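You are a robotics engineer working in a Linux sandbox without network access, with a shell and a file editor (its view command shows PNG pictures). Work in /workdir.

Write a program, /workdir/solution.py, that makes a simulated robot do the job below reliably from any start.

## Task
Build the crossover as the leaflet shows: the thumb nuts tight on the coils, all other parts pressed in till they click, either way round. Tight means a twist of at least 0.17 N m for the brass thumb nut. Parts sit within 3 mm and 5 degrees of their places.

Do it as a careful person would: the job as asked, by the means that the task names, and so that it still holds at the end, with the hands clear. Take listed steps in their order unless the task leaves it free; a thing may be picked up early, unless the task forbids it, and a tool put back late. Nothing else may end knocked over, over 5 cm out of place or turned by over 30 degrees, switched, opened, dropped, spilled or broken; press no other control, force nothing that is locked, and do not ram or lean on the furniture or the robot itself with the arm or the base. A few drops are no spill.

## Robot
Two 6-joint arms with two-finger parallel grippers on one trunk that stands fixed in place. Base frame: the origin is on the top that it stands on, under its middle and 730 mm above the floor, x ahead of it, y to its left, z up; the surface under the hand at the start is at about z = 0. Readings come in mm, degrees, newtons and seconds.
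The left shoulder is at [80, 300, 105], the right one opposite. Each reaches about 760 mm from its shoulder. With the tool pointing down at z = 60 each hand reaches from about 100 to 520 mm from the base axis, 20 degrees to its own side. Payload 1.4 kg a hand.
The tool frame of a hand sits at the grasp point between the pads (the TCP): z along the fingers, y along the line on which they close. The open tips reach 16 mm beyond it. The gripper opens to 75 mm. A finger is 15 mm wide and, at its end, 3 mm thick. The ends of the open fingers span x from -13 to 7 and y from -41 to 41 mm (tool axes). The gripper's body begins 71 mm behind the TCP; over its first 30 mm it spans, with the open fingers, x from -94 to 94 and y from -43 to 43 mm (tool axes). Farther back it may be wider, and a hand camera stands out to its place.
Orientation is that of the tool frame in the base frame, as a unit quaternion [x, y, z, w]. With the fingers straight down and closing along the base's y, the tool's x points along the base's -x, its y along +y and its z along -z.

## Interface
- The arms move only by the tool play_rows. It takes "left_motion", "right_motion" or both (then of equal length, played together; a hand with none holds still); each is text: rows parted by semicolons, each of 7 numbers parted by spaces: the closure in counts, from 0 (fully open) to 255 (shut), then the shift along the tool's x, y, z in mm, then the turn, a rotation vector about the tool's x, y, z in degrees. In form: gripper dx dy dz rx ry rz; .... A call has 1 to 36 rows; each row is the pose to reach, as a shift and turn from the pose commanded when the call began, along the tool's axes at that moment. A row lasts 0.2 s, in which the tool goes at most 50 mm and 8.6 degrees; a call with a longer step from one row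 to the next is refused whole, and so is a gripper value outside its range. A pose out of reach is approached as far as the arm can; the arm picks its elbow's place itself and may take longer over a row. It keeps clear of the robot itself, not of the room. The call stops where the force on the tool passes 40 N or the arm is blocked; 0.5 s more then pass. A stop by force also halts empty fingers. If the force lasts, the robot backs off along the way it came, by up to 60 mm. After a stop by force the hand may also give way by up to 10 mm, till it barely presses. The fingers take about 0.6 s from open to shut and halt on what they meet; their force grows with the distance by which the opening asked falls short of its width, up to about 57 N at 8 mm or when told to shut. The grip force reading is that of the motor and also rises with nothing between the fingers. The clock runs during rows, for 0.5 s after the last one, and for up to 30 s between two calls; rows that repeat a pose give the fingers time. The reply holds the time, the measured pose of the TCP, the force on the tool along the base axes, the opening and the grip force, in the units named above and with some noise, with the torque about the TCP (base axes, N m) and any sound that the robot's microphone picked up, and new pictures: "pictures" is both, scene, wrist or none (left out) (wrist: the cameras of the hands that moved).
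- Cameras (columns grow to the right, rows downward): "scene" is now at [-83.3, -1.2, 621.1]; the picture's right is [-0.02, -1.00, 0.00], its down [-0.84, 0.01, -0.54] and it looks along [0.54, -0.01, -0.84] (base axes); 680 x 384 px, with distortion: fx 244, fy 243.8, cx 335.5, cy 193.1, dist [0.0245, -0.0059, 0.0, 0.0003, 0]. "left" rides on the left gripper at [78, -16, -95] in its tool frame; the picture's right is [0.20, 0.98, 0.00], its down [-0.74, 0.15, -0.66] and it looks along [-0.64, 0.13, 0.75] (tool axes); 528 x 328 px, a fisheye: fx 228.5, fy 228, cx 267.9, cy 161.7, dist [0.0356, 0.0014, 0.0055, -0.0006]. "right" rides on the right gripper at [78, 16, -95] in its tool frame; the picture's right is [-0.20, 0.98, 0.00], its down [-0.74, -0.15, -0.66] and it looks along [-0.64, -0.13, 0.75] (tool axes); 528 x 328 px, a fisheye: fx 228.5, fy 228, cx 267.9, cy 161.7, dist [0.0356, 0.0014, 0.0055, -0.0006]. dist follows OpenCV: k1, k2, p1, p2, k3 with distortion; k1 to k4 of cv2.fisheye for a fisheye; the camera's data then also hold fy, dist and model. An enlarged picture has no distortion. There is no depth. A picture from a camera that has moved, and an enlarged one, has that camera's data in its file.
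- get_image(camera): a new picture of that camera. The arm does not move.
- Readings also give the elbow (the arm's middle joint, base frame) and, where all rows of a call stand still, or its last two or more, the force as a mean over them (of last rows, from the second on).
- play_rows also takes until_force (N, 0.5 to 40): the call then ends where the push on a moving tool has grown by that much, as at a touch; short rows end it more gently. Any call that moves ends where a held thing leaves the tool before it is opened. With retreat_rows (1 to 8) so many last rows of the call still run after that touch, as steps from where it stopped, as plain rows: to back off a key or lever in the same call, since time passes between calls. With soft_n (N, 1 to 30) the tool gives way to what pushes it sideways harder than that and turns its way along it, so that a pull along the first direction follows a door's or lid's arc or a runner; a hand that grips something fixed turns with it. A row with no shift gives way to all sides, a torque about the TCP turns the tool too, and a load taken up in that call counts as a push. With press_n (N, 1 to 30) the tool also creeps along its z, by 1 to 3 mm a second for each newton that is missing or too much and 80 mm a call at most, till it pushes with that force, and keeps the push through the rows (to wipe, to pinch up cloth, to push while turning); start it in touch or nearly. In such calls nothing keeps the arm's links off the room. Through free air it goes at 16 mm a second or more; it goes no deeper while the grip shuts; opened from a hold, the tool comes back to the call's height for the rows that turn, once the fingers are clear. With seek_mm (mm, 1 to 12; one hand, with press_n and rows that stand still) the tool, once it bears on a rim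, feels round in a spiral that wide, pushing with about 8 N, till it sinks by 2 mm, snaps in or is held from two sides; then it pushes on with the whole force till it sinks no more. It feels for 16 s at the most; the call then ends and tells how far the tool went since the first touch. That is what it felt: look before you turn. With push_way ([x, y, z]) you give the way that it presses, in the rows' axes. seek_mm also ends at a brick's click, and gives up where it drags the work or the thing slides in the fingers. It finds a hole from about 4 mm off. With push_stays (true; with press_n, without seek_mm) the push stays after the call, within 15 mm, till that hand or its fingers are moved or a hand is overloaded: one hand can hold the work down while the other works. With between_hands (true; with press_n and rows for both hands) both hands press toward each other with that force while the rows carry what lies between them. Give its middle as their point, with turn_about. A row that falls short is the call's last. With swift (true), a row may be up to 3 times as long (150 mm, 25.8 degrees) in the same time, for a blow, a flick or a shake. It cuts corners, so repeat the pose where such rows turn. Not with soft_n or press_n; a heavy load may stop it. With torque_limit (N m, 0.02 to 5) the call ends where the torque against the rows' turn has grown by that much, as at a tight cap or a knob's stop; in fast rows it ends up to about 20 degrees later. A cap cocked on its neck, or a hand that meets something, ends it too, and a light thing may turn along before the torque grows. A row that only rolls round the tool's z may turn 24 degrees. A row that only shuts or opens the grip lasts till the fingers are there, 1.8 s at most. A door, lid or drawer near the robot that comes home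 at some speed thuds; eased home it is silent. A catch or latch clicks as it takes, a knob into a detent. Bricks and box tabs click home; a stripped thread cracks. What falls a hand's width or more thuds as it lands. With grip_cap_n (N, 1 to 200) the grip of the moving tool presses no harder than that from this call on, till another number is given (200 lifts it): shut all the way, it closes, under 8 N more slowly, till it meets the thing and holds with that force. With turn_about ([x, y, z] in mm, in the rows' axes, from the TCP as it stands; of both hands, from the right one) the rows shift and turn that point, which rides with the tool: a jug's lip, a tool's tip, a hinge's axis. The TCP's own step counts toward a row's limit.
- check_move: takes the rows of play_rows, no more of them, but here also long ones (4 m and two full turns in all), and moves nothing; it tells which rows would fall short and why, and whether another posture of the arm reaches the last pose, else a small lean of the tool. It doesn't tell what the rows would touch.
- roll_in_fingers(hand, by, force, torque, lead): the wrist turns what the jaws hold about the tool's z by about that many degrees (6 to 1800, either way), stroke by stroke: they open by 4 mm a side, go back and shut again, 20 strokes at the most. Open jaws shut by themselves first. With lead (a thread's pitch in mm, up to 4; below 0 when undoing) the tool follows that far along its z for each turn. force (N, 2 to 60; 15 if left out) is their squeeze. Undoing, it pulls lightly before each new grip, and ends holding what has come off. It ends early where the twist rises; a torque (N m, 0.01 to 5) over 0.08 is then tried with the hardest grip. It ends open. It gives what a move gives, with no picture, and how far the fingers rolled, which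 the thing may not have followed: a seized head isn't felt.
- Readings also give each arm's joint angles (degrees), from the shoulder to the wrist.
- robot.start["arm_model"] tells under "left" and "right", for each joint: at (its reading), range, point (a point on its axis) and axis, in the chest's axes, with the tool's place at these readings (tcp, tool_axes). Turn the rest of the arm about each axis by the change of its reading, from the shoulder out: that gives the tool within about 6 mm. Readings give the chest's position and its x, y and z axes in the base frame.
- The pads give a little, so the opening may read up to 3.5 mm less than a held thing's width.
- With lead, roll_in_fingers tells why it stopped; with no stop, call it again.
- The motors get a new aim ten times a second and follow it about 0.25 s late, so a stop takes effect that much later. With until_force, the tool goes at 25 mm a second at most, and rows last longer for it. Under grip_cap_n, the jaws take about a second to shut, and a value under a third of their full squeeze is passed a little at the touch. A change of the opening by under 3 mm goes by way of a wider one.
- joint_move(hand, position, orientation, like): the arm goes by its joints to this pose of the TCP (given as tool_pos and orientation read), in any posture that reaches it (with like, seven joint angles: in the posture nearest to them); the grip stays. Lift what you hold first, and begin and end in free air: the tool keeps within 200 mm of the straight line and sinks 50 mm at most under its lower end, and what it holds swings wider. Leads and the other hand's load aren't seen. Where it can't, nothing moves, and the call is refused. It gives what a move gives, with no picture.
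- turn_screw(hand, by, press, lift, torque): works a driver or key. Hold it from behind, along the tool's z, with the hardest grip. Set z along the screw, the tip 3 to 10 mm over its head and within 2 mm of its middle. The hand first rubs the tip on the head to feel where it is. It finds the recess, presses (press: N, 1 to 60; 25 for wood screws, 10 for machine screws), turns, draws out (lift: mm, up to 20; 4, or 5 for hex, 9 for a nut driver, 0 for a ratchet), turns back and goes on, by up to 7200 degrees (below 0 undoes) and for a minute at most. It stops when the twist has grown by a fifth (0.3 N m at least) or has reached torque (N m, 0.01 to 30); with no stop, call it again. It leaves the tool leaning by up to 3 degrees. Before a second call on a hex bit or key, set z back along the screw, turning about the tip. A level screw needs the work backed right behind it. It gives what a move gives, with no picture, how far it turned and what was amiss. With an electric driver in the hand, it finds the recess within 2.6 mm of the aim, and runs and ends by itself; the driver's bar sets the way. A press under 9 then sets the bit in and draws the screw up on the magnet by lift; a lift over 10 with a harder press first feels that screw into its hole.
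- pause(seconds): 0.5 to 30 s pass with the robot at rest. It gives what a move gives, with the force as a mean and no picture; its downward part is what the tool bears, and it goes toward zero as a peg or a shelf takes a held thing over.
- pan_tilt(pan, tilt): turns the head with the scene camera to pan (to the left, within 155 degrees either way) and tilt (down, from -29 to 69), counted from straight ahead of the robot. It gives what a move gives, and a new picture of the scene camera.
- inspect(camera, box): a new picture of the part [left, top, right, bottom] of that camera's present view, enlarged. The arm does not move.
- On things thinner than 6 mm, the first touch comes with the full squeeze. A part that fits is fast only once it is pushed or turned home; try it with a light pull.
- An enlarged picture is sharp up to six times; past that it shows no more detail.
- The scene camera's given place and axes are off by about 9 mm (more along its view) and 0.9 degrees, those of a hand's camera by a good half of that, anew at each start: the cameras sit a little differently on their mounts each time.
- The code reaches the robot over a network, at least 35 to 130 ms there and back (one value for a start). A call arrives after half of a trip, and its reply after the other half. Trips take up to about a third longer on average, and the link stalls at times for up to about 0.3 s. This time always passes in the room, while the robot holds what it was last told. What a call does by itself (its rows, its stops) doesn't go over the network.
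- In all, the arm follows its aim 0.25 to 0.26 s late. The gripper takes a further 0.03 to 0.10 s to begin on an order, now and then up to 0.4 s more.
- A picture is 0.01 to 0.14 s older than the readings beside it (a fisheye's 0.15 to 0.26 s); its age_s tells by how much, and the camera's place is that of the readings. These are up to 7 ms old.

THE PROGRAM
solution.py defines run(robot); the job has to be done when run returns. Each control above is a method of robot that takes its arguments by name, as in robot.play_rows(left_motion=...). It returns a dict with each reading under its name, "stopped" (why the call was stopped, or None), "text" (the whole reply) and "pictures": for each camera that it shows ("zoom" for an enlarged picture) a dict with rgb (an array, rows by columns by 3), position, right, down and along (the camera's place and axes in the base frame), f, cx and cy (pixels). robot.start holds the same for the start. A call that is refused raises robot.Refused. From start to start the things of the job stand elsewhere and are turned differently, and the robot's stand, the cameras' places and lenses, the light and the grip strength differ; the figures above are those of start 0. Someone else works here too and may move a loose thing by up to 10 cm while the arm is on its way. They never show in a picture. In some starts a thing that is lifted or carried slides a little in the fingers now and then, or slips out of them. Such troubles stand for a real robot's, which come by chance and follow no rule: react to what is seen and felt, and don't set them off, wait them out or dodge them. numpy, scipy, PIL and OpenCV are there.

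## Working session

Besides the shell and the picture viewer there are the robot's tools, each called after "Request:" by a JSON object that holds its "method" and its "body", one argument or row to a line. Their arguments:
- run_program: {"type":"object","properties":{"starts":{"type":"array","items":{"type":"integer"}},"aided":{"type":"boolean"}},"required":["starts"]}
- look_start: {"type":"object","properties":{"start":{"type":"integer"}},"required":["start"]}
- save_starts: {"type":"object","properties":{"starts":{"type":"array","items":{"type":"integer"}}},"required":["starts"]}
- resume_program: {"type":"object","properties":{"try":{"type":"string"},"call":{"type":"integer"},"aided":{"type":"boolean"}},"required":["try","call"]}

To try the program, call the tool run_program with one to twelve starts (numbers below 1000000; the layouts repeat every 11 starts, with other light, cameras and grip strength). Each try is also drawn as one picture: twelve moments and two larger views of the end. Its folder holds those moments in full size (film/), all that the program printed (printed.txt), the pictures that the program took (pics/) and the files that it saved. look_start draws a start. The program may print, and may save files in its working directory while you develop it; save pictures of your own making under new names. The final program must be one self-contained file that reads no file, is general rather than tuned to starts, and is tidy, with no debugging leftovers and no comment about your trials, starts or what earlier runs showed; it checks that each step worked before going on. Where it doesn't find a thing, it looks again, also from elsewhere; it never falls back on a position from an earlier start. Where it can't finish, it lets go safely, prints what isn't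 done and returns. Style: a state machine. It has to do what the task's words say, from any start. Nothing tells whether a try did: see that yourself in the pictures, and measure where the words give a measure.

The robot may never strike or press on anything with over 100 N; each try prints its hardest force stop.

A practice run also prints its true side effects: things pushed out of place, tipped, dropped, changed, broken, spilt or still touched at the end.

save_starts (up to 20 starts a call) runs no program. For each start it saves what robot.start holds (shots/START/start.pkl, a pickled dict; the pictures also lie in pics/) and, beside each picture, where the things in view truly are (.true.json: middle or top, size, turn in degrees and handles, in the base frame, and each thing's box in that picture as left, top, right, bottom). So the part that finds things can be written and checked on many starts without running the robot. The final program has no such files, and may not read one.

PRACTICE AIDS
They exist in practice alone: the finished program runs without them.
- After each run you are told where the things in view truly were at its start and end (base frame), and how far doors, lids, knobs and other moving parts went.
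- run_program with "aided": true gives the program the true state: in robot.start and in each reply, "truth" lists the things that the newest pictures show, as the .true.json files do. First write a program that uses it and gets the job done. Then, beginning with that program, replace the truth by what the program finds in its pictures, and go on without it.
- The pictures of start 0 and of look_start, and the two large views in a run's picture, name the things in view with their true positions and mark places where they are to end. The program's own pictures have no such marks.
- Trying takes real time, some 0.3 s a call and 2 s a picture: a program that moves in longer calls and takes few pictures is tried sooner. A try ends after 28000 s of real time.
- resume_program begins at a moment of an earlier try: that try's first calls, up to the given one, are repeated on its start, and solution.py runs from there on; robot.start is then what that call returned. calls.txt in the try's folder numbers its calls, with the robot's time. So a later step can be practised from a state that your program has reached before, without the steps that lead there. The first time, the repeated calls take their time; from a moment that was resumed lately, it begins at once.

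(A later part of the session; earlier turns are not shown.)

Request:
{"method": "run_program", "body": {
  "starts": [232,233,234,235,236,237,238,239,240,241,242]
}}

```text
start 232: the program ran to its end; ended at 1031 s after 700 calls; force stops 0; side effects: none; picture: runs/049_start232/film.png
truly, at the start (base frame, mm): large copper coil middle [482.0, 215.0, 26.0], turned 90.0 degrees; medium copper coil middle [542.0, 319.0, 19.0], turned -158.0 degrees; small copper coil middle [171.0, 127.0, 16.0], turned 177.0 degrees; brass thumb nut middle [194.0, 251.0, 21.0], turned 165.0 degrees; brass thumb nut middle [238.0, 171.0, 21.0], turned 163.0 degrees; ceramic resistor middle [220.0, 11.0, 20.0], turned -52.0 degrees; ceramic resistor middle [465.0, -16.0, 20.0], turned -165.0 degrees; green terminal block middle [168.0, -95.0, 10.0], turned 158.0 degrees; green terminal block middle [248.0, -271.0, 21.0], turned -175.0 degrees; orange blade fuse middle [518.0, -264.0, 22.0], turned 127.0 degrees; yellow can capacitor middle [339.0, -275.0, 34.0], turned 177.0 degrees; blue can capacitor middle [510.0, -326.0, 20.0], turned -175.0 degrees; red can capacitor middle [411.0, -192.0, 29.0], turned -112.0 degrees; black can capacitor middle [424.0, -265.0, 26.0], turned -38.0 degrees; circuit board middle [357.0, 65.0, 38.0], turned -90.0 degrees; crossover kit board middle [357.0, 65.0, 10.0], turned -90.0 degrees
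truly, at the end (base frame, mm): large copper coil middle [397.0, 149.0, 37.0], turned 74.0 degrees; medium copper coil middle [397.0, 73.0, 35.0], turned -84.0 degrees; small copper coil middle [396.0, 5.0, 33.0], turned -107.0 degrees; brass thumb nut middle [397.0, 73.0, 57.0], turned -176.0 degrees; brass thumb nut middle [398.0, 150.0, 61.0], turned 179.0 degrees; brass thumb nut middle [397.0, 5.0, 53.0], turned 37.0 degrees; ceramic resistor middle [317.0, -7.0, 31.0], turned -90.0 degrees; ceramic resistor middle [316.0, -40.0, 31.0], turned -90.0 degrees; green terminal block middle [358.0, 204.0, 32.0], turned -90.0 degrees; green terminal block middle [356.0, -74.0, 32.0], turned 90.0 degrees; orange blade fuse middle [404.0, -47.0, 33.0], turned -90.0 degrees; yellow can capacitor middle [321.0, 160.0, 44.0], turned 87.0 degrees; blue can capacitor middle [320.0, 112.0, 42.0], turned -72.0 degrees; red can capacitor middle [320.0, 68.0, 40.0], turned -127.0 degrees; black can capacitor middle [320.0, 29.0, 37.0], turned 36.0 degrees; cable reeler crank middle [306.0, 680.0, 312.0], turned to 0.0 degrees (shut 0.0, open 360.0)
truly, parts that move: flight case left latch turns from 0 (shut) to 70 (open) degrees: 0 at the start, 0 to 0 on the way, 0 at the end; cable reeler crank turns from 0 (shut) to 360 (open) degrees: 0 at the start, 0 to 0 on the way, 0 at the end
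Fitted: the large coil at (40, 85).
Fitted: the medium coil at (40, 8).
Fitted: the small coil at (40, -60).
Fitted: the thumb nut at (40, 85).
Fitted: the thumb nut at (40, 8).
Fitted: the thumb nut at (40, -60).
Fitted: the resistor at (-40, -72).
Fitted: the resistor at (-40, -105).
Fitted: the terminal block at (0, -139).
Fitted: the terminal block at (0, 139).
Fitted: the fuse at (48, -112).
Fitted: the black capacitor at (-37, -36).
Fitted: the red capacitor at (-37, 3).
Fitted: the blue capacitor at (-37, 47).
Fitted: the yellow capacitor at (-37, 95).

start 233: the program ran to its end; ended at 986 s after 668 calls; force stops 0; side effects: none; picture: runs/049_start233/film.png
truly, at the start (base frame, mm): large copper coil middle [550.0, 341.0, 21.0], turned -116.0 degrees; medium copper coil middle [177.0, 306.0, 20.0], turned -87.0 degrees; small copper coil middle [251.0, 285.0, 22.0], turned 77.0 degrees; brass thumb nut middle [418.0, 255.0, 21.0], turned -33.0 degrees; brass thumb nut middle [414.0, 306.0, 21.0], turned 92.0 degrees; brass thumb nut middle [240.0, 425.0, 21.0], turned -162.0 degrees; ceramic resistor middle [316.0, -269.0, 20.0], turned 33.0 degrees; ceramic resistor middle [158.0, -103.0, 9.0], turned -93.0 degrees; green terminal block middle [162.0, 73.0, 10.0], turned 9.0 degrees; green terminal block middle [232.0, -82.0, 21.0], turned 165.0 degrees; orange blade fuse middle [471.0, 11.0, 22.0], turned 154.0 degrees; yellow can capacitor middle [486.0, -115.0, 34.0], turned 131.0 degrees; blue can capacitor middle [331.0, -203.0, 31.0], turned 18.0 degrees; red can capacitor middle [433.0, -126.0, 29.0], turned 77.0 degrees; black can capacitor middle [289.0, -341.0, 15.0], turned 101.0 degrees; circuit board middle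 [357.0, 65.0, 38.0], turned -90.0 degrees
truly, at the end (base frame, mm): large copper coil middle [398.0, 150.0, 37.0], turned -42.0 degrees; medium copper coil middle [397.0, 74.0, 35.0], turned -59.0 degrees; small copper coil middle [396.0, 5.0, 33.0], turned 105.0 degrees; brass thumb nut middle [397.0, 73.0, 57.0], turned 179.0 degrees; brass thumb nut middle [398.0, 150.0, 61.0], turned 60.0 degrees; brass thumb nut middle [397.0, 5.0, 53.0], turned 86.0 degrees; ceramic resistor middle [316.0, -39.0, 31.0], turned 89.0 degrees; ceramic resistor middle [316.0, -6.0, 31.0], turned -91.0 degrees; green terminal block middle [358.0, 204.0, 32.0], turned 90.0 degrees; green terminal block middle [356.0, -74.0, 32.0], turned 89.0 degrees; orange blade fuse middle [404.0, -47.0, 33.0], turned 89.0 degrees; yellow can capacitor middle [321.0, 161.0, 44.0], turned 175.0 degrees; blue can capacitor middle [320.0, 113.0, 42.0], turned 3.0 degrees; red can capacitor middle [320.0, 69.0, 40.0], turned 151.0 degrees; black can capacitor middle [320.0, 30.0, 37.0], turned 103.0 degrees; circuit board middle [357.0, 65.0, 38.0], turned -90.0 degrees
truly, parts that move: flight case left latch turns from 0 (shut) to 70 (open) degrees: 0 at the start, 0 to 0 on the way, 0 at the end; cable reeler crank turns from 0 (shut) to 360 (open) degrees: 0 at the start, 0 to 0 on the way, 0 at the end
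Fitted: the large coil at (40, 85).
release: the fingers are 5 mm apart on a part 48 mm wide
Fitted: the medium coil at (40, 8).
Fitted: the small coil at (40, -60).
Fitted: the thumb nut at (40, 85).
Fitted: the thumb nut at (40, 8).
Fitted: the thumb nut at (40, -60).
Fitted: the resistor at (-40, -72).
Fitted: the resistor at (-40, -105).
Fitted: the terminal block at (0, -139).
Fitted: the terminal block at (0, 139).
Fitted: the fuse at (48, -112).
Fitted: the black capacitor at (-37, -36).
Fitted: the red capacitor at (-37, 3).
Fitted: the blue capacitor at (-37, 47).
Fitted: the yellow capacitor at (-37, 95).

start 234: the program ran to its end; ended at 957 s after 644 calls; force stops 0; side effects: none; picture: runs/049_start234/film.png
truly, at the start (base frame, mm): large copper coil middle [503.0, 400.0, 26.0], turned 0.0 degrees; medium copper coil middle [208.0, 365.0, 24.0], turned -57.0 degrees; small copper coil middle [454.0, 326.0, 22.0], turned -177.0 degrees; brass thumb nut middle [472.0, 41.0, 21.0], turned -143.0 degrees; brass thumb nut middle [503.0, 270.0, 21.0], turned 113.0 degrees; brass thumb nut middle [471.0, 163.0, 21.0], turned -111.0 degrees; ceramic resistor middle [373.0, -201.0, 20.0], turned -118.0 degrees; ceramic resistor middle [254.0, -299.0, 20.0], turned 12.0 degrees; green terminal block middle [208.0, -11.0, 21.0], turned -85.0 degrees; green terminal block middle [220.0, -128.0, 21.0], turned -171.0 degrees; orange blade fuse middle [406.0, -151.0, 22.0], turned -3.0 degrees; yellow can capacitor middle [234.0, 51.0, 34.0], turned 1.0 degrees; blue can capacitor middle [501.0, -108.0, 31.0], turned -15.0 degrees; red can capacitor middle [553.0, -221.0, 18.0], turned 149.0 degrees; black can capacitor middle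 [510.0, -235.0, 26.0], turned 86.0 degrees; circuit board middle [357.0, 65.0, 38.0], turned -90.0 degrees
truly, at the end (base frame, mm): large copper coil middle [397.0, 150.0, 37.0], turned -30.0 degrees; medium copper coil middle [397.0, 74.0, 35.0], turned -162.0 degrees; small copper coil middle [398.0, 5.0, 33.0], turned 153.0 degrees; brass thumb nut middle [397.0, 6.0, 53.0], turned -172.0 degrees; brass thumb nut middle [398.0, 74.0, 57.0], turned 57.0 degrees; brass thumb nut middle [398.0, 151.0, 61.0], turned -157.0 degrees; ceramic resistor middle [317.0, -6.0, 31.0], turned -90.0 degrees; ceramic resistor middle [317.0, -39.0, 31.0], turned -90.0 degrees; green terminal block middle [357.0, -73.0, 32.0], turned -90.0 degrees; green terminal block middle [359.0, 205.0, 32.0], turned -91.0 degrees; orange blade fuse middle [405.0, -47.0, 33.0], turned 90.0 degrees; yellow can capacitor middle [321.0, 161.0, 44.0], turned 0.0 degrees; blue can capacitor middle [321.0, 113.0, 42.0], turned 60.0 degrees; red can capacitor middle [321.0, 69.0, 40.0], turned 59.0 degrees; black can capacitor middle [321.0, 30.0, 37.0], turned 146.0 degrees; cable reeler crank middle [306.0, 680.0, 312.0], turned to 0.0 degrees (shut 0.0, open 360.0)
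truly, parts that move: flight case left latch turns from 0 (shut) to 70 (open) degrees: 0 at the start, 0 to 0 on the way, 0 at the end; cable reeler crank turns from 0 (shut) to 360 (open) degrees: 0 at the start, 0 to 0 on the way, 0 at the end
Fitted: the large coil at (40, 85).
Fitted: the medium coil at (40, 8).
Fitted: the small coil at (40, -60).
Fitted: the thumb nut at (40, 85).
Fitted: the thumb nut at (40, 8).
Fitted: the thumb nut at (40, -60).
Fitted: the resistor at (-40, -105).
Fitted: the resistor at (-40, -72).
Fitted: the terminal block at (0, -139).
Fitted: the terminal block at (0, 139).
Fitted: the fuse at (48, -112).
Fitted: the black capacitor at (-37, -36).
Fitted: the red capacitor at (-37, 3).
Fitted: the blue capacitor at (-37, 47).
Fitted: the yellow capacitor at (-37, 95).

start 235: the program ran to its end; ended at 998 s after 631 calls; force stops 0; side effects: none; picture: runs/049_start235/film.png
truly, at the start (base frame, mm): large copper coil middle [309.0, 326.0, 26.0], turned 67.0 degrees; medium copper coil middle [532.0, 392.0, 21.0], turned -99.0 degrees; small copper coil middle [208.0, 314.0, 22.0], turned -154.0 degrees; brass thumb nut middle [487.0, 22.0, 21.0], turned 139.0 degrees; brass thumb nut middle [467.0, 318.0, 21.0], turned -134.0 degrees; brass thumb nut middle [325.0, 430.0, 21.0], turned 63.0 degrees; ceramic resistor middle [496.0, -270.0, 20.0], turned -138.0 degrees; ceramic resistor middle [249.0, 19.0, 20.0], turned 12.0 degrees; green terminal block middle [287.0, -277.0, 21.0], turned 124.0 degrees; green terminal block middle [169.0, -11.0, 10.0], turned -135.0 degrees; orange blade fuse middle [480.0, -37.0, 22.0], turned -140.0 degrees; yellow can capacitor middle [552.0, -277.0, 23.0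], turned 121.0 degrees; blue can capacitor middle [375.0, -210.0, 31.0], turned -81.0 degrees; red can capacitor middle [171.0, -245.0, 18.0], turned 62.0 degrees; black can capacitor middle [496.0, -84.0, 26.0], turned 164.0 degrees; circuit board middle [357.0, 65.0, 38.0], turned -90.0 degrees
truly, at the end (base frame, mm): large copper coil middle [397.0, 151.0, 37.0], turned 67.0 degrees; medium copper coil middle [398.0, 73.0, 35.0], turned -55.0 degrees; small copper coil middle [397.0, 6.0, 33.0], turned -140.0 degrees; brass thumb nut middle [397.0, 74.0, 57.0], turned 126.0 degrees; brass thumb nut middle [398.0, 151.0, 61.0], turned -166.0 degrees; brass thumb nut middle [397.0, 6.0, 53.0], turned -41.0 degrees; ceramic resistor middle [316.0, -39.0, 31.0], turned -90.0 degrees; ceramic resistor middle [316.0, -6.0, 31.0], turned 90.0 degrees; green terminal block middle [356.0, -73.0, 32.0], turned 90.0 degrees; green terminal block middle [358.0, 205.0, 32.0], turned -91.0 degrees; orange blade fuse middle [404.0, -47.0, 33.0], turned -90.0 degrees; yellow can capacitor middle [321.0, 161.0, 44.0], turned 30.0 degrees; blue can capacitor middle [320.0, 113.0, 42.0], turned -66.0 degrees; red can capacitor middle [320.0, 69.0, 40.0], turned -133.0 degrees; black can capacitor middle [320.0, 30.0, 37.0], turned 178.0 degrees; cable reeler crank middle [306.0, 680.0, 312.0], turned to 0.0 degrees (shut 0.0, open 360.0)
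truly, parts that move: flight case left latch turns from 0 (shut) to 70 (open) degrees: 0 at the start, 0 to 0 on the way, 0 at the end; cable reeler crank turns from 0 (shut) to 360 (open) degrees: 0 at the start, 0 to 0 on the way, 0 at the end
Fitted: the large coil at (40, 85).
Fitted: the medium coil at (40, 8).
Fitted: the small coil at (40, -60).
Fitted: the thumb nut at (40, 85).
Fitted: the thumb nut at (40, 8).
Fitted: the thumb nut at (40, -60).
Fitted: the resistor at (-40, -72).
Fitted: the resistor at (-40, -105).
Fitted: the terminal block at (0, -139).
Fitted: the terminal block at (0, 139).
Fitted: the fuse at (48, -112).
Fitted: the black capacitor at (-37, -36).
Fitted: the red capacitor at (-37, 3).
Fitted: the blue capacitor at (-37, 47).
Fitted: the yellow capacitor at (-37, 95).

start 236: the program ran to its end; ended at 988 s after 672 calls; force stops 0; side effects: none; picture: runs/049_start236/film.png
truly, at the start (base frame, mm): large copper coil middle [330.0, 287.0, 26.0], turned 97.0 degrees; medium copper coil middle [210.0, 68.0, 24.0], turned -145.0 degrees; small copper coil middle [460.0, 372.0, 22.0], turned 145.0 degrees; brass thumb nut middle [167.0, 218.0, 10.0], turned 86.0 degrees; brass thumb nut middle [233.0, 169.0, 21.0], turned -144.0 degrees; brass thumb nut middle [198.0, 347.0, 21.0], turned 29.0 degrees; ceramic resistor middle [509.0, -81.0, 20.0], turned -179.0 degrees; ceramic resistor middle [393.0, -151.0, 20.0], turned 14.0 degrees; green terminal block middle [174.0, 139.0, 16.0], turned -71.0 degrees; green terminal block middle [260.0, -297.0, 21.0], turned 36.0 degrees; orange blade fuse middle [447.0, -233.0, 22.0], turned 162.0 degrees; yellow can capacitor middle [327.0, -193.0, 34.0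], turned -134.0 degrees; blue can capacitor middle [490.0, -226.0, 31.0], turned -95.0 degrees; red can capacitor middle [465.0, 23.0, 29.0], turned 110.0 degrees; black can capacitor middle [178.0, -119.0, 15.0], turned -108.0 degrees; circuit board middle [357.0, 65.0, 38.0], turned -90.0 degrees
truly, at the end (base frame, mm): large copper coil middle [397.0, 150.0, 37.0], turned 142.0 degrees; medium copper coil middle [398.0, 74.0, 35.0], turned -99.0 degrees; small copper coil middle [398.0, 6.0, 33.0], turned 83.0 degrees; brass thumb nut middle [398.0, 74.0, 57.0], turned 133.0 degrees; brass thumb nut middle [398.0, 151.0, 61.0], turned -97.0 degrees; brass thumb nut middle [398.0, 6.0, 53.0], turned -101.0 degrees; ceramic resistor middle [318.0, -39.0, 31.0], turned -90.0 degrees; ceramic resistor middle [318.0, -6.0, 31.0], turned -90.0 degrees; green terminal block middle [358.0, 205.0, 32.0], turned -90.0 degrees; green terminal block middle [358.0, -73.0, 32.0], turned 90.0 degrees; orange blade fuse middle [406.0, -46.0, 33.0], turned 90.0 degrees; yellow can capacitor middle [321.0, 161.0, 44.0], turned -99.0 degrees; blue can capacitor middle [321.0, 113.0, 42.0], turned -50.0 degrees; red can capacitor middle [321.0, 69.0, 40.0], turned -12.0 degrees; black can capacitor middle [321.0, 30.0, 37.0], turned -154.0 degrees; cable reeler crank middle [306.0, 680.0, 312.0], turned to 0.0 degrees (shut 0.0, open 360.0)
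truly, parts that move: flight case left latch turns from 0 (shut) to 70 (open) degrees: 0 at the start, 0 to 0 on the way, 0 at the end; cable reeler crank turns from 0 (shut) to 360 (open) degrees: 0 at the start, 0 to 0 on the way, 0 at the end
Fitted: the large coil at (40, 85).
Fitted: the medium coil at (40, 8).
Fitted: the small coil at (40, -60).
Fitted: the thumb nut at (40, 85).
Fitted: the thumb nut at (40, 8).
Fitted: the thumb nut at (40, -60).
Fitted: the resistor at (-40, -72).
Fitted: the resistor at (-40, -105).
Fitted: the terminal block at (0, -139).
Fitted: the terminal block at (0, 139).
carry: the fuse can't be fitted the way it lies in the fingers
Fitted: the fuse at (48, -112).
Fitted: the black capacitor at (-37, -36).
Fitted: the red capacitor at (-37, 3).
Fitted: the blue capacitor at (-37, 47).
Fitted: the yellow capacitor at (-37, 95).

start 237: the program ran to its end; ended at 1249 s after 810 calls; force stops 0; side effects: none; picture: runs/049_start237/film.png
truly, at the start (base frame, mm): large copper coil middle [194.0, 241.0, 26.0], turned 16.0 degrees; medium copper coil middle [451.0, 395.0, 24.0], turned 25.0 degrees; small copper coil middle [486.0, 198.0, 22.0], turned 158.0 degrees; brass thumb nut middle [313.0, 384.0, 21.0], turned 18.0 degrees; brass thumb nut middle [242.0, 75.0, 21.0], turned 66.0 degrees; brass thumb nut middle [155.0, 87.0, 10.0], turned 27.0 degrees; ceramic resistor middle [547.0, -172.0, 9.0], turned 20.0 degrees; ceramic resistor middle [180.0, -15.0, 16.0], turned -101.0 degrees; green terminal block middle [296.0, -333.0, 8.0], turned 45.0 degrees; green terminal block middle [140.0, -219.0, 10.0], turned 134.0 degrees; orange blade fuse middle [197.0, -239.0, 22.0], turned -78.0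 degrees; yellow can capacitor middle [443.0, -254.0, 34.0], turned -164.0 degrees; blue can capacitor middle [569.0, -263.0, 20.0], turned 127.0 degrees; red can capacitor middle [359.0, -187.0, 29.0], turned -54.0 degrees; black can capacitor middle [268.0, -247.0, 26.0], turned 43.0 degrees; circuit board middle [357.0, 65.0, 38.0], turned -90.0 degrees
truly, at the end (base frame, mm): large copper coil middle [399.0, 150.0, 37.0], turned 60.0 degrees; medium copper coil middle [397.0, 74.0, 35.0], turned -50.0 degrees; small copper coil middle [397.0, 6.0, 33.0], turned 128.0 degrees; brass thumb nut middle [397.0, 6.0, 53.0], turned -116.0 degrees; brass thumb nut middle [398.0, 74.0, 57.0], turned 96.0 degrees; brass thumb nut middle [398.0, 151.0, 61.0], turned 1.0 degrees; ceramic resistor middle [317.0, -39.0, 31.0], turned -91.0 degrees; ceramic resistor middle [317.0, -6.0, 31.0], turned 91.0 degrees; green terminal block middle [358.0, 205.0, 32.0], turned 90.0 degrees; green terminal block middle [357.0, -73.0, 32.0], turned -90.0 degrees; orange blade fuse middle [405.0, -46.0, 33.0], turned -90.0 degrees; yellow can capacitor middle [321.0, 161.0, 45.0], turned 90.0 degrees; blue can capacitor middle [321.0, 113.0, 42.0], turned -143.0 degrees; red can capacitor middle [321.0, 69.0, 40.0], turned -55.0 degrees; black can capacitor middle [321.0, 30.0, 37.0], turned 72.0 degrees; circuit board middle [358.0, 66.0, 38.0], turned -90.0 degrees
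truly, parts that move: flight case left latch turns from 0 (shut) to 70 (open) degrees: 0 at the start, 0 to 0 on the way, 0 at the end
Fitted: the large coil at (40, 85).
Fitted: the medium coil at (40, 8).
Fitted: the small coil at (40, -60).
Fitted: the thumb nut at (40, 85).
Fitted: the thumb nut at (40, 8).
Fitted: the thumb nut at (40, -60).
Fitted: the resistor at (-40, -72).
The resistor lies in its place but does not click, so it is taken to be upside down.
Fitted: the resistor at (-40, -105).
Fitted: the terminal block at (0, -139).
Fitted: the terminal block at (0, 139).
Fitted: the fuse at (48, -112).
Fitted: the black capacitor at (-37, -36).
Fitted: the red capacitor at (-37, 3).
Fitted: the blue capacitor at (-37, 47).
Fitted: the yellow capacitor at (-37, 95).

start 238: the program ran to its end; ended at 1062 s after 650 calls; force stops 0; side effects: none; picture: runs/049_start238/film.png
truly, at the start (base frame, mm): large copper coil middle [379.0, 412.0, 26.0], turned -30.0 degrees; medium copper coil middle [483.0, 133.0, 24.0], turned 78.0 degrees; small copper coil middle [492.0, 259.0, 22.0], turned -133.0 degrees; brass thumb nut middle [215.0, 146.0, 21.0], turned -9.0 degrees; brass thumb nut middle [567.0, 323.0, 10.0], turned 83.0 degrees; brass thumb nut middle [221.0, 336.0, 21.0], turned -22.0 degrees; ceramic resistor middle [481.0, -233.0, 20.0], turned 59.0 degrees; ceramic resistor middle [481.0, -172.0, 20.0], turned 31.0 degrees; green terminal block middle [163.0, 120.0, 10.0], turned 176.0 degrees; green terminal block middle [230.0, -7.0, 21.0], turned 86.0 degrees; orange blade fuse middle [174.0, -194.0, 5.0], turned 143.0 degrees; yellow can capacitor middle [477.0, -65.0, 34.0], turned -53.0 degrees; blue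 can capacitor middle [393.0, -263.0, 31.0], turned -122.0 degrees; red can capacitor middle [550.0, -270.0, 18.0], turned -174.0 degrees; black can capacitor middle [158.0, -73.0, 15.0], turned 113.0 degrees; circuit board middle [357.0, 65.0, 38.0], turned -90.0 degrees
truly, at the end (base frame, mm): large copper coil middle [397.0, 151.0, 37.0], turned -90.0 degrees; medium copper coil middle [398.0, 74.0, 35.0], turned 78.0 degrees; small copper coil middle [398.0, 7.0, 33.0], turned -178.0 degrees; brass thumb nut middle [398.0, 151.0, 61.0], turned 8.0 degrees; brass thumb nut middle [398.0, 6.0, 53.0], turned 113.0 degrees; brass thumb nut middle [398.0, 74.0, 57.0], turned -84.0 degrees; ceramic resistor middle [318.0, -6.0, 31.0], turned 90.0 degrees; ceramic resistor middle [318.0, -39.0, 31.0], turned -90.0 degrees; green terminal block middle [358.0, 205.0, 32.0], turned -90.0 degrees; green terminal block middle [358.0, -73.0, 32.0], turned 90.0 degrees; orange blade fuse middle [406.0, -46.0, 33.0], turned 90.0 degrees; yellow can capacitor middle [321.0, 161.0, 45.0], turned 157.0 degrees; blue can capacitor middle [321.0, 113.0, 42.0], turned -91.0 degrees; red can capacitor middle [321.0, 69.0, 40.0], turned -129.0 degrees; black can capacitor middle [321.0, 30.0, 37.0], turned 173.0 degrees; cable reeler crank middle [306.0, 680.0, 312.0], turned to 0.0 degrees (shut 0.0, open 360.0)
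truly, parts that move: flight case left latch turns from 0 (shut) to 70 (open) degrees: 0 at the start, 0 to 0 on the way, 0 at the end; cable reeler crank turns from 0 (shut) to 360 (open) degrees: 0 at the start, 0 to 0 on the way, 0 at the end
Fitted: the large coil at (40, 85).
Fitted: the medium coil at (40, 8).
Fitted: the small coil at (40, -60).
Fitted: the thumb nut at (40, 85).
Fitted: the thumb nut at (40, 8).
Fitted: the thumb nut at (40, -60).
Fitted: the resistor at (-40, -105).
Fitted: the resistor at (-40, -72).
Fitted: the terminal block at (0, -139).
Fitted: the terminal block at (0, 139).
Fitted: the fuse at (48, -112).
Fitted: the black capacitor at (-37, -36).
Fitted: the red capacitor at (-37, 3).
Fitted: the blue capacitor at (-37, 47).
Fitted: the yellow capacitor at (-37, 95).

start 239: the program ran to its end; ended at 1066 s after 707 calls; force stops 0; side effects: none; picture: runs/049_start239/film.png
truly, at the start (base frame, mm): large copper coil middle [536.0, 355.0, 23.0], turned -148.0 degrees; medium copper coil middle [356.0, 359.0, 24.0], turned 104.0 degrees; small copper coil middle [280.0, 423.0, 22.0], turned -140.0 degrees; brass thumb nut middle [165.0, 143.0, 10.0], turned -48.0 degrees; brass thumb nut middle [181.0, 39.0, 11.0], turned 94.0 degrees; brass thumb nut middle [437.0, 423.0, 21.0], turned 170.0 degrees; ceramic resistor middle [231.0, -215.0, 20.0], turned 50.0 degrees; ceramic resistor middle [568.0, -192.0, 9.0], turned -174.0 degrees; green terminal block middle [248.0, 179.0, 21.0], turned 171.0 degrees; green terminal block middle [247.0, 5.0, 21.0], turned -4.0 degrees; orange blade fuse middle [549.0, -265.0, 5.0], turned -132.0 degrees; yellow can capacitor middle [426.0, -327.0, 23.0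], turned -50.0 degrees; blue can capacitor middle [245.0, -281.0, 31.0], turned -178.0 degrees; red can capacitor middle [475.0, -116.0, 29.0], turned 0.0 degrees; black can capacitor middle [341.0, -323.0, 15.0], turned -31.0 degrees; circuit board middle [357.0, 65.0, 38.0], turned -90.0 degrees
truly, at the end (base frame, mm): large copper coil middle [397.0, 151.0, 37.0], turned -104.0 degrees; medium copper coil middle [397.0, 74.0, 35.0], turned 149.0 degrees; small copper coil middle [398.0, 6.0, 33.0], turned 145.0 degrees; brass thumb nut middle [397.0, 151.0, 61.0], turned -30.0 degrees; brass thumb nut middle [398.0, 6.0, 53.0], turned -3.0 degrees; brass thumb nut middle [397.0, 74.0, 57.0], turned 66.0 degrees; ceramic resistor middle [318.0, -39.0, 31.0], turned -90.0 degrees; ceramic resistor middle [318.0, -6.0, 31.0], turned -90.0 degrees; green terminal block middle [357.0, 205.0, 32.0], turned -90.0 degrees; green terminal block middle [358.0, -73.0, 32.0], turned -90.0 degrees; orange blade fuse middle [406.0, -46.0, 33.0], turned 90.0 degrees; yellow can capacitor middle [320.0, 161.0, 44.0], turned 86.0 degrees; blue can capacitor middle [320.0, 112.0, 42.0], turned -148.0 degrees; red can capacitor middle [320.0, 69.0, 40.0], turned -105.0 degrees; black can capacitor middle [320.0, 30.0, 37.0], turned 14.0 degrees; cable reeler crank middle [306.0, 680.0, 312.0], turned to 0.0 degrees (shut 0.0, open 360.0)
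truly, parts that move: flight case left latch turns from 0 (shut) to 70 (open) degrees: 0 at the start, 0 to 0 on the way, 0 at the end; cable reeler crank turns from 0 (shut) to 360 (open) degrees: 0 at the start, 0 to 0 on the way, 0 at the end
Fitted: the large coil at (40, 85).
Fitted: the medium coil at (40, 8).
Fitted: the small coil at (40, -60).
Fitted: the thumb nut at (40, 85).
Fitted: the thumb nut at (40, -60).
Fitted: the thumb nut at (40, 8).
Fitted: the resistor at (-40, -105).
Fitted: the resistor at (-40, -72).
Fitted: the terminal block at (0, 139).
Fitted: the terminal block at (0, -139).
Fitted: the fuse at (48, -112).
Fitted: the black capacitor at (-37, -36).
Fitted: the red capacitor at (-37, 3).
Fitted: the blue capacitor at (-37, 47).
Fitted: the yellow capacitor at (-37, 95).

start 240: the program ran to its end; ended at 1244 s after 831 calls; force stops 0; side effects: none; picture: runs/049_start240/film.png
truly, at the start (base frame, mm): large copper coil middle [234.0, 324.0, 26.0], turned 175.0 degrees; medium copper coil middle [492.0, 287.0, 24.0], turned -170.0 degrees; small copper coil middle [218.0, 253.0, 22.0], turned -27.0 degrees; brass thumb nut middle [153.0, 148.0, 10.0], turned 145.0 degrees; brass thumb nut middle [389.0, 342.0, 21.0], turned -8.0 degrees; brass thumb nut middle [333.0, 368.0, 21.0], turned -116.0 degrees; ceramic resistor middle [491.0, 97.0, 20.0], turned -10.0 degrees; ceramic resistor middle [235.0, -26.0, 20.0], turned -164.0 degrees; green terminal block middle [518.0, -257.0, 21.0], turned 98.0 degrees; green terminal block middle [246.0, -260.0, 21.0], turned -15.0 degrees; orange blade fuse middle [481.0, -86.0, 22.0], turned -92.0 degrees; yellow can capacitor middle [480.0, -325.0, 23.0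], turned 159.0 degrees; blue can capacitor middle [423.0, -177.0, 31.0], turned 40.0 degrees; red can capacitor middle [164.0, 25.0, 12.0], turned 1.0 degrees; black can capacitor middle [153.0, -260.0, 15.0], turned -137.0 degrees; circuit board middle [357.0, 65.0, 38.0], turned -90.0 degrees
truly, at the end (base frame, mm): large copper coil middle [394.0, 149.0, 39.0], turned 108.0 degrees; medium copper coil middle [392.0, 72.0, 37.0], turned 158.0 degrees; small copper coil middle [390.0, 5.0, 35.0], turned 16.0 degrees; brass thumb nut middle [391.0, 4.0, 55.0], turned -169.0 degrees; brass thumb nut middle [393.0, 72.0, 59.0], turned -175.0 degrees; brass thumb nut middle [396.0, 149.0, 63.0], turned -116.0 degrees; ceramic resistor middle [309.0, -39.0, 37.0], turned 88.0 degrees; ceramic resistor middle [310.0, -6.0, 37.0], turned -92.0 degrees; green terminal block middle [356.0, 204.0, 36.0], turned 88.0 degrees; green terminal block middle [348.0, -74.0, 36.0], turned -92.0 degrees; orange blade fuse middle [397.0, -48.0, 34.0], turned -91.0 degrees; yellow can capacitor middle [318.0, 161.0, 51.0], turned 158.0 degrees; blue can capacitor middle [317.0, 113.0, 48.0], turned 56.0 degrees; red can capacitor middle [315.0, 69.0, 46.0], turned 76.0 degrees; black can capacitor middle [314.0, 30.0, 43.0], turned 41.0 degrees; circuit board middle [352.0, 65.0, 42.0], turned -92.0 degrees
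truly, parts that move: flight case left latch turns from 0 (shut) to 70 (open) degrees: 0 at the start, 0 to 0 on the way, 0 at the end; cable reeler crank turns from 0 (shut) to 360 (open) degrees: 0 at the start, 0 to 0 on the way, 0 at the end
Fitted: the large coil at (40, 85).
Fitted: the medium coil at (40, 8).
Fitted: the small coil at (40, -60).
Fitted: the thumb nut at (40, 85).
Fitted: the thumb nut at (40, 8).
Fitted: the thumb nut at (40, -60).
Fitted: the resistor at (-40, -72).
release: the fingers are 0 mm apart on a part 48 mm wide
The resistor lies in its place but does not click, so it is taken to be upside down.
Fitted: the resistor at (-40, -105).
Fitted: the terminal block at (0, -139).
Fitted: the terminal block at (0, 139).
Fitted: the fuse at (48, -112).
release: the right arm was stopped: stopped in row 3 (right hand): the held thing left the tool; the commanded pose is now the measured one
Fitted: the black capacitor at (-37, -36).
Fitted: the red capacitor at (-37, 3).
Fitted: the blue capacitor at (-37, 47).
Fitted: the yellow capacitor at (-37, 95).

start 241: the program ran to its end; ended at 1067 s after 686 calls; force stops 0; side effects: none; picture: runs/049_start241/film.png
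truly, at the start (base frame, mm): large copper coil middle [214.0, 365.0, 26.0], turned 75.0 degrees; medium copper coil middle [489.0, 343.0, 24.0], turned -114.0 degrees; small copper coil middle [500.0, 116.0, 22.0], turned 76.0 degrees; brass thumb nut middle [202.0, 120.0, 21.0], turned 22.0 degrees; brass thumb nut middle [221.0, 254.0, 21.0], turned -144.0 degrees; brass thumb nut middle [306.0, 299.0, 21.0], turned 117.0 degrees; ceramic resistor middle [144.0, -237.0, 9.0], turned -179.0 degrees; ceramic resistor middle [187.0, -53.0, 18.0], turned -90.0 degrees; green terminal block middle [161.0, 48.0, 10.0], turned -16.0 degrees; green terminal block middle [218.0, -334.0, 8.0], turned -162.0 degrees; orange blade fuse middle [153.0, -105.0, 11.0], turned -17.0 degrees; yellow can capacitor middle [325.0, -126.0, 34.0], turned 152.0 degrees; blue can capacitor middle [542.0, -215.0, 15.0], turned 89.0 degrees; red can capacitor middle [289.0, -336.0, 18.0], turned -157.0 degrees; black can capacitor middle [454.0, -299.0, 26.0], turned -35.0 degrees; circuit board middle [357.0, 65.0, 38.0], turned -90.0 degrees
truly, at the end (base frame, mm): large copper coil middle [397.0, 150.0, 37.0], turned 13.0 degrees; medium copper coil middle [398.0, 73.0, 35.0], turned -158.0 degrees; small copper coil middle [398.0, 5.0, 33.0], turned 61.0 degrees; brass thumb nut middle [398.0, 73.0, 57.0], turned 39.0 degrees; brass thumb nut middle [398.0, 150.0, 61.0], turned -160.0 degrees; brass thumb nut middle [398.0, 5.0, 53.0], turned 132.0 degrees; ceramic resistor middle [318.0, -40.0, 31.0], turned 90.0 degrees; ceramic resistor middle [318.0, -7.0, 31.0], turned -90.0 degrees; green terminal block middle [358.0, 204.0, 32.0], turned 90.0 degrees; green terminal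 block middle [358.0, -74.0, 32.0], turned 90.0 degrees; orange blade fuse middle [406.0, -47.0, 33.0], turned -90.0 degrees; yellow can capacitor middle [321.0, 161.0, 45.0], turned 136.0 degrees; blue can capacitor middle [321.0, 112.0, 42.0], turned 150.0 degrees; red can capacitor middle [321.0, 68.0, 40.0], turned 53.0 degrees; black can capacitor middle [321.0, 29.0, 37.0], turned 10.0 degrees; cable reeler crank middle [306.0, 680.0, 312.0], turned to 0.0 degrees (shut 0.0, open 360.0)
truly, parts that move: flight case left latch turns from 0 (shut) to 70 (open) degrees: 0 at the start, 0 to 0 on the way, 0 at the end; cable reeler crank turns from 0 (shut) to 360 (open) degrees: 0 at the start, 0 to 0 on the way, 0 at the end
Fitted: the large coil at (40, 85).
Fitted: the medium coil at (40, 8).
Fitted: the small coil at (40, -60).
Fitted: the thumb nut at (40, 85).
Fitted: the thumb nut at (40, 8).
Fitted: the thumb nut at (40, -60).
carry: the resistor can't be fitted the way it lies in the fingers
Fitted: the resistor at (-40, -72).
Fitted: the resistor at (-40, -105).
Fitted: the terminal block at (0, 139).
Fitted: the terminal block at (0, -139).
Fitted: the fuse at (48, -112).
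Fitted: the black capacitor at (-37, -36).
Fitted: the red capacitor at (-37, 3).
Fitted: the blue capacitor at (-37, 47).
Fitted: the yellow capacitor at (-37, 95).

start 242: the program ran to its end; ended at 1065 s after 710 calls; force stops 0; side effects: none; picture: runs/049_start242/film.png
truly, at the start (base frame, mm): large copper coil middle [439.0, 339.0, 26.0], turned 177.0 degrees; medium copper coil middle [209.0, 220.0, 24.0], turned -47.0 degrees; small copper coil middle [195.0, 306.0, 22.0], turned -26.0 degrees; brass thumb nut middle [339.0, 392.0, 21.0], turned -101.0 degrees; brass thumb nut middle [177.0, 25.0, 10.0], turned -119.0 degrees; brass thumb nut middle [484.0, 120.0, 21.0], turned -150.0 degrees; ceramic resistor middle [330.0, -224.0, 20.0], turned -116.0 degrees; ceramic resistor middle [256.0, -291.0, 20.0], turned -137.0 degrees; green terminal block middle [227.0, 68.0, 21.0], turned -5.0 degrees; green terminal block middle [396.0, -250.0, 21.0], turned 93.0 degrees; orange blade fuse middle [195.0, -229.0, 22.0], turned -110.0 degrees; yellow can capacitor middle [478.0, -97.0, 34.0], turned 41.0 degrees; blue can capacitor middle [558.0, -261.0, 20.0], turned 65.0 degrees; red can capacitor middle [493.0, -226.0, 29.0], turned 13.0 degrees; black can capacitor middle [323.0, -125.0, 26.0], turned 7.0 degrees; circuit board middle [357.0, 65.0, 38.0], turned -90.0 degrees
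truly, at the end (base frame, mm): large copper coil middle [397.0, 150.0, 37.0], turned -141.0 degrees; medium copper coil middle [397.0, 73.0, 35.0], turned -2.0 degrees; small copper coil middle [398.0, 5.0, 33.0], turned -11.0 degrees; brass thumb nut middle [398.0, 150.0, 61.0], turned 111.0 degrees; brass thumb nut middle [398.0, 5.0, 53.0], turned -75.0 degrees; brass thumb nut middle [398.0, 73.0, 57.0], turned 169.0 degrees; ceramic resistor middle [318.0, -7.0, 31.0], turned -90.0 degrees; ceramic resistor middle [318.0, -40.0, 31.0], turned -90.0 degrees; green terminal block middle [358.0, 204.0, 32.0], turned 90.0 degrees; green terminal block middle [357.0, -74.0, 32.0], turned 90.0 degrees; orange blade fuse middle [406.0, -47.0, 33.0], turned 90.0 degrees; yellow can capacitor middle [321.0, 160.0, 44.0], turned 71.0 degrees; blue can capacitor middle [321.0, 112.0, 42.0], turned -116.0 degrees; red can capacitor middle [321.0, 68.0, 40.0], turned 44.0 degrees; black can capacitor middle [321.0, 29.0, 37.0], turned 7.0 degrees; circuit board middle [358.0, 65.0, 38.0], turned -90.0 degrees
truly, parts that move: flight case left latch turns from 0 (shut) to 70 (open) degrees: 0 at the start, 0 to 0 on the way, 0 at the end; cable reeler crank turns from 0 (shut) to 360 (open) degrees: 0 at the start, 0 to 0 on the way, 0 at the end
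grasp: the hand does not get down to the large coil
Fitted: the large coil at (40, 85).
Fitted: the medium coil at (40, 8).
Fitted: the small coil at (40, -60).
Fitted: the thumb nut at (40, 85).
Fitted: the thumb nut at (40, 8).
Fitted: the thumb nut at (40, -60).
Fitted: the resistor at (-40, -72).
Fitted: the resistor at (-40, -105).
Fitted: the terminal block at (0, -139).
Fitted: the terminal block at (0, 139).
Fitted: the fuse at (48, -112).
Fitted: the black capacitor at (-37, -36).
align: the red capacitor does not show where it should
Fitted: the red capacitor at (-37, 3).
Fitted: the blue capacitor at (-37, 47).
Fitted: the yellow capacitor at (-37, 95).
```

```bash
cd /workdir && cp solution.py solution_049_final.py && cat summ.py && python summ.py 049; ls runs/049_start240 | head; grep -n -i "click\|thud\|crack" runs/049_start240/calls.txt | head -30; head -5 runs/049_start240/calls.txt
```

```text
import sys,re,glob
for run in sys.argv[1:]:
  for d in sorted(glob.glob(f'/workdir/runs/{run}_start*')):
    L=open(d+'/log.txt').read().splitlines()
    tw=[]; last=None
    for l in L:
        if l.strip().startswith('snug'): last=l.split()[2]
        if 'nut above' in l and last: tw.append((last,l.split()[2])); last=None
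    heard=[l.strip() for l in L if l.strip().startswith('!') and 'snap' not in l and 'torque' not in l.lower()]
    reg=[float(l.split()[1]) for l in L if l.strip().startswith('register')]
    near=[max(float(x) for x in re.findall(r"'([0-9.]+)/",l)) for l in L if l.strip().startswith('near')]
    down=[max(abs(float(x)) for x in re.findall(r"-?[0-9.]+",l)) for l in L if l.strip().startswith('down')]
    ver=[tuple(map(float,l.split("#")[0].split()[-2:])) for l in L if l.strip().startswith('verify')]
    print(d.split('/')[-1],'twist',tw,'snaps',sum('snap' in l for l in L),'misses',sum('MISS' in l for l in L),'slid',sum('SLID' in l for l in L),'turned',sum('TURNED' in l for l in L),'regrasp',sum(l.startswith('[set_down') for l in L))
    print('    reg',sorted(reg)[:4],'near',sorted(near)[:4],'down',sorted(down)[-3:],'verify',ver and (min(v[0] for v in ver),max(v[1] for v in ver)),'heard',heard[:8],[l for l in L if 'TROUBLE' in l], L[-3][:40])
calls.txt
film
film.png
pics
printed.txt
solution.py
1 2.6 s play_rows
2 3.3 s joint_move
3 6.1 s play_rows
4 6.9 s joint_move
5 8.1 s pan_tiltTraceback (most recent call last):
  File "/workdir/summ.py", line 4, in <module>
    L=open(d+'/log.txt').read().splitlines()
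      ~~~~^^^^^^^^^^^^^^
FileNotFoundError: [Errno 2] No such file or directory: '/workdir/runs/049_start232/log.txt'
```

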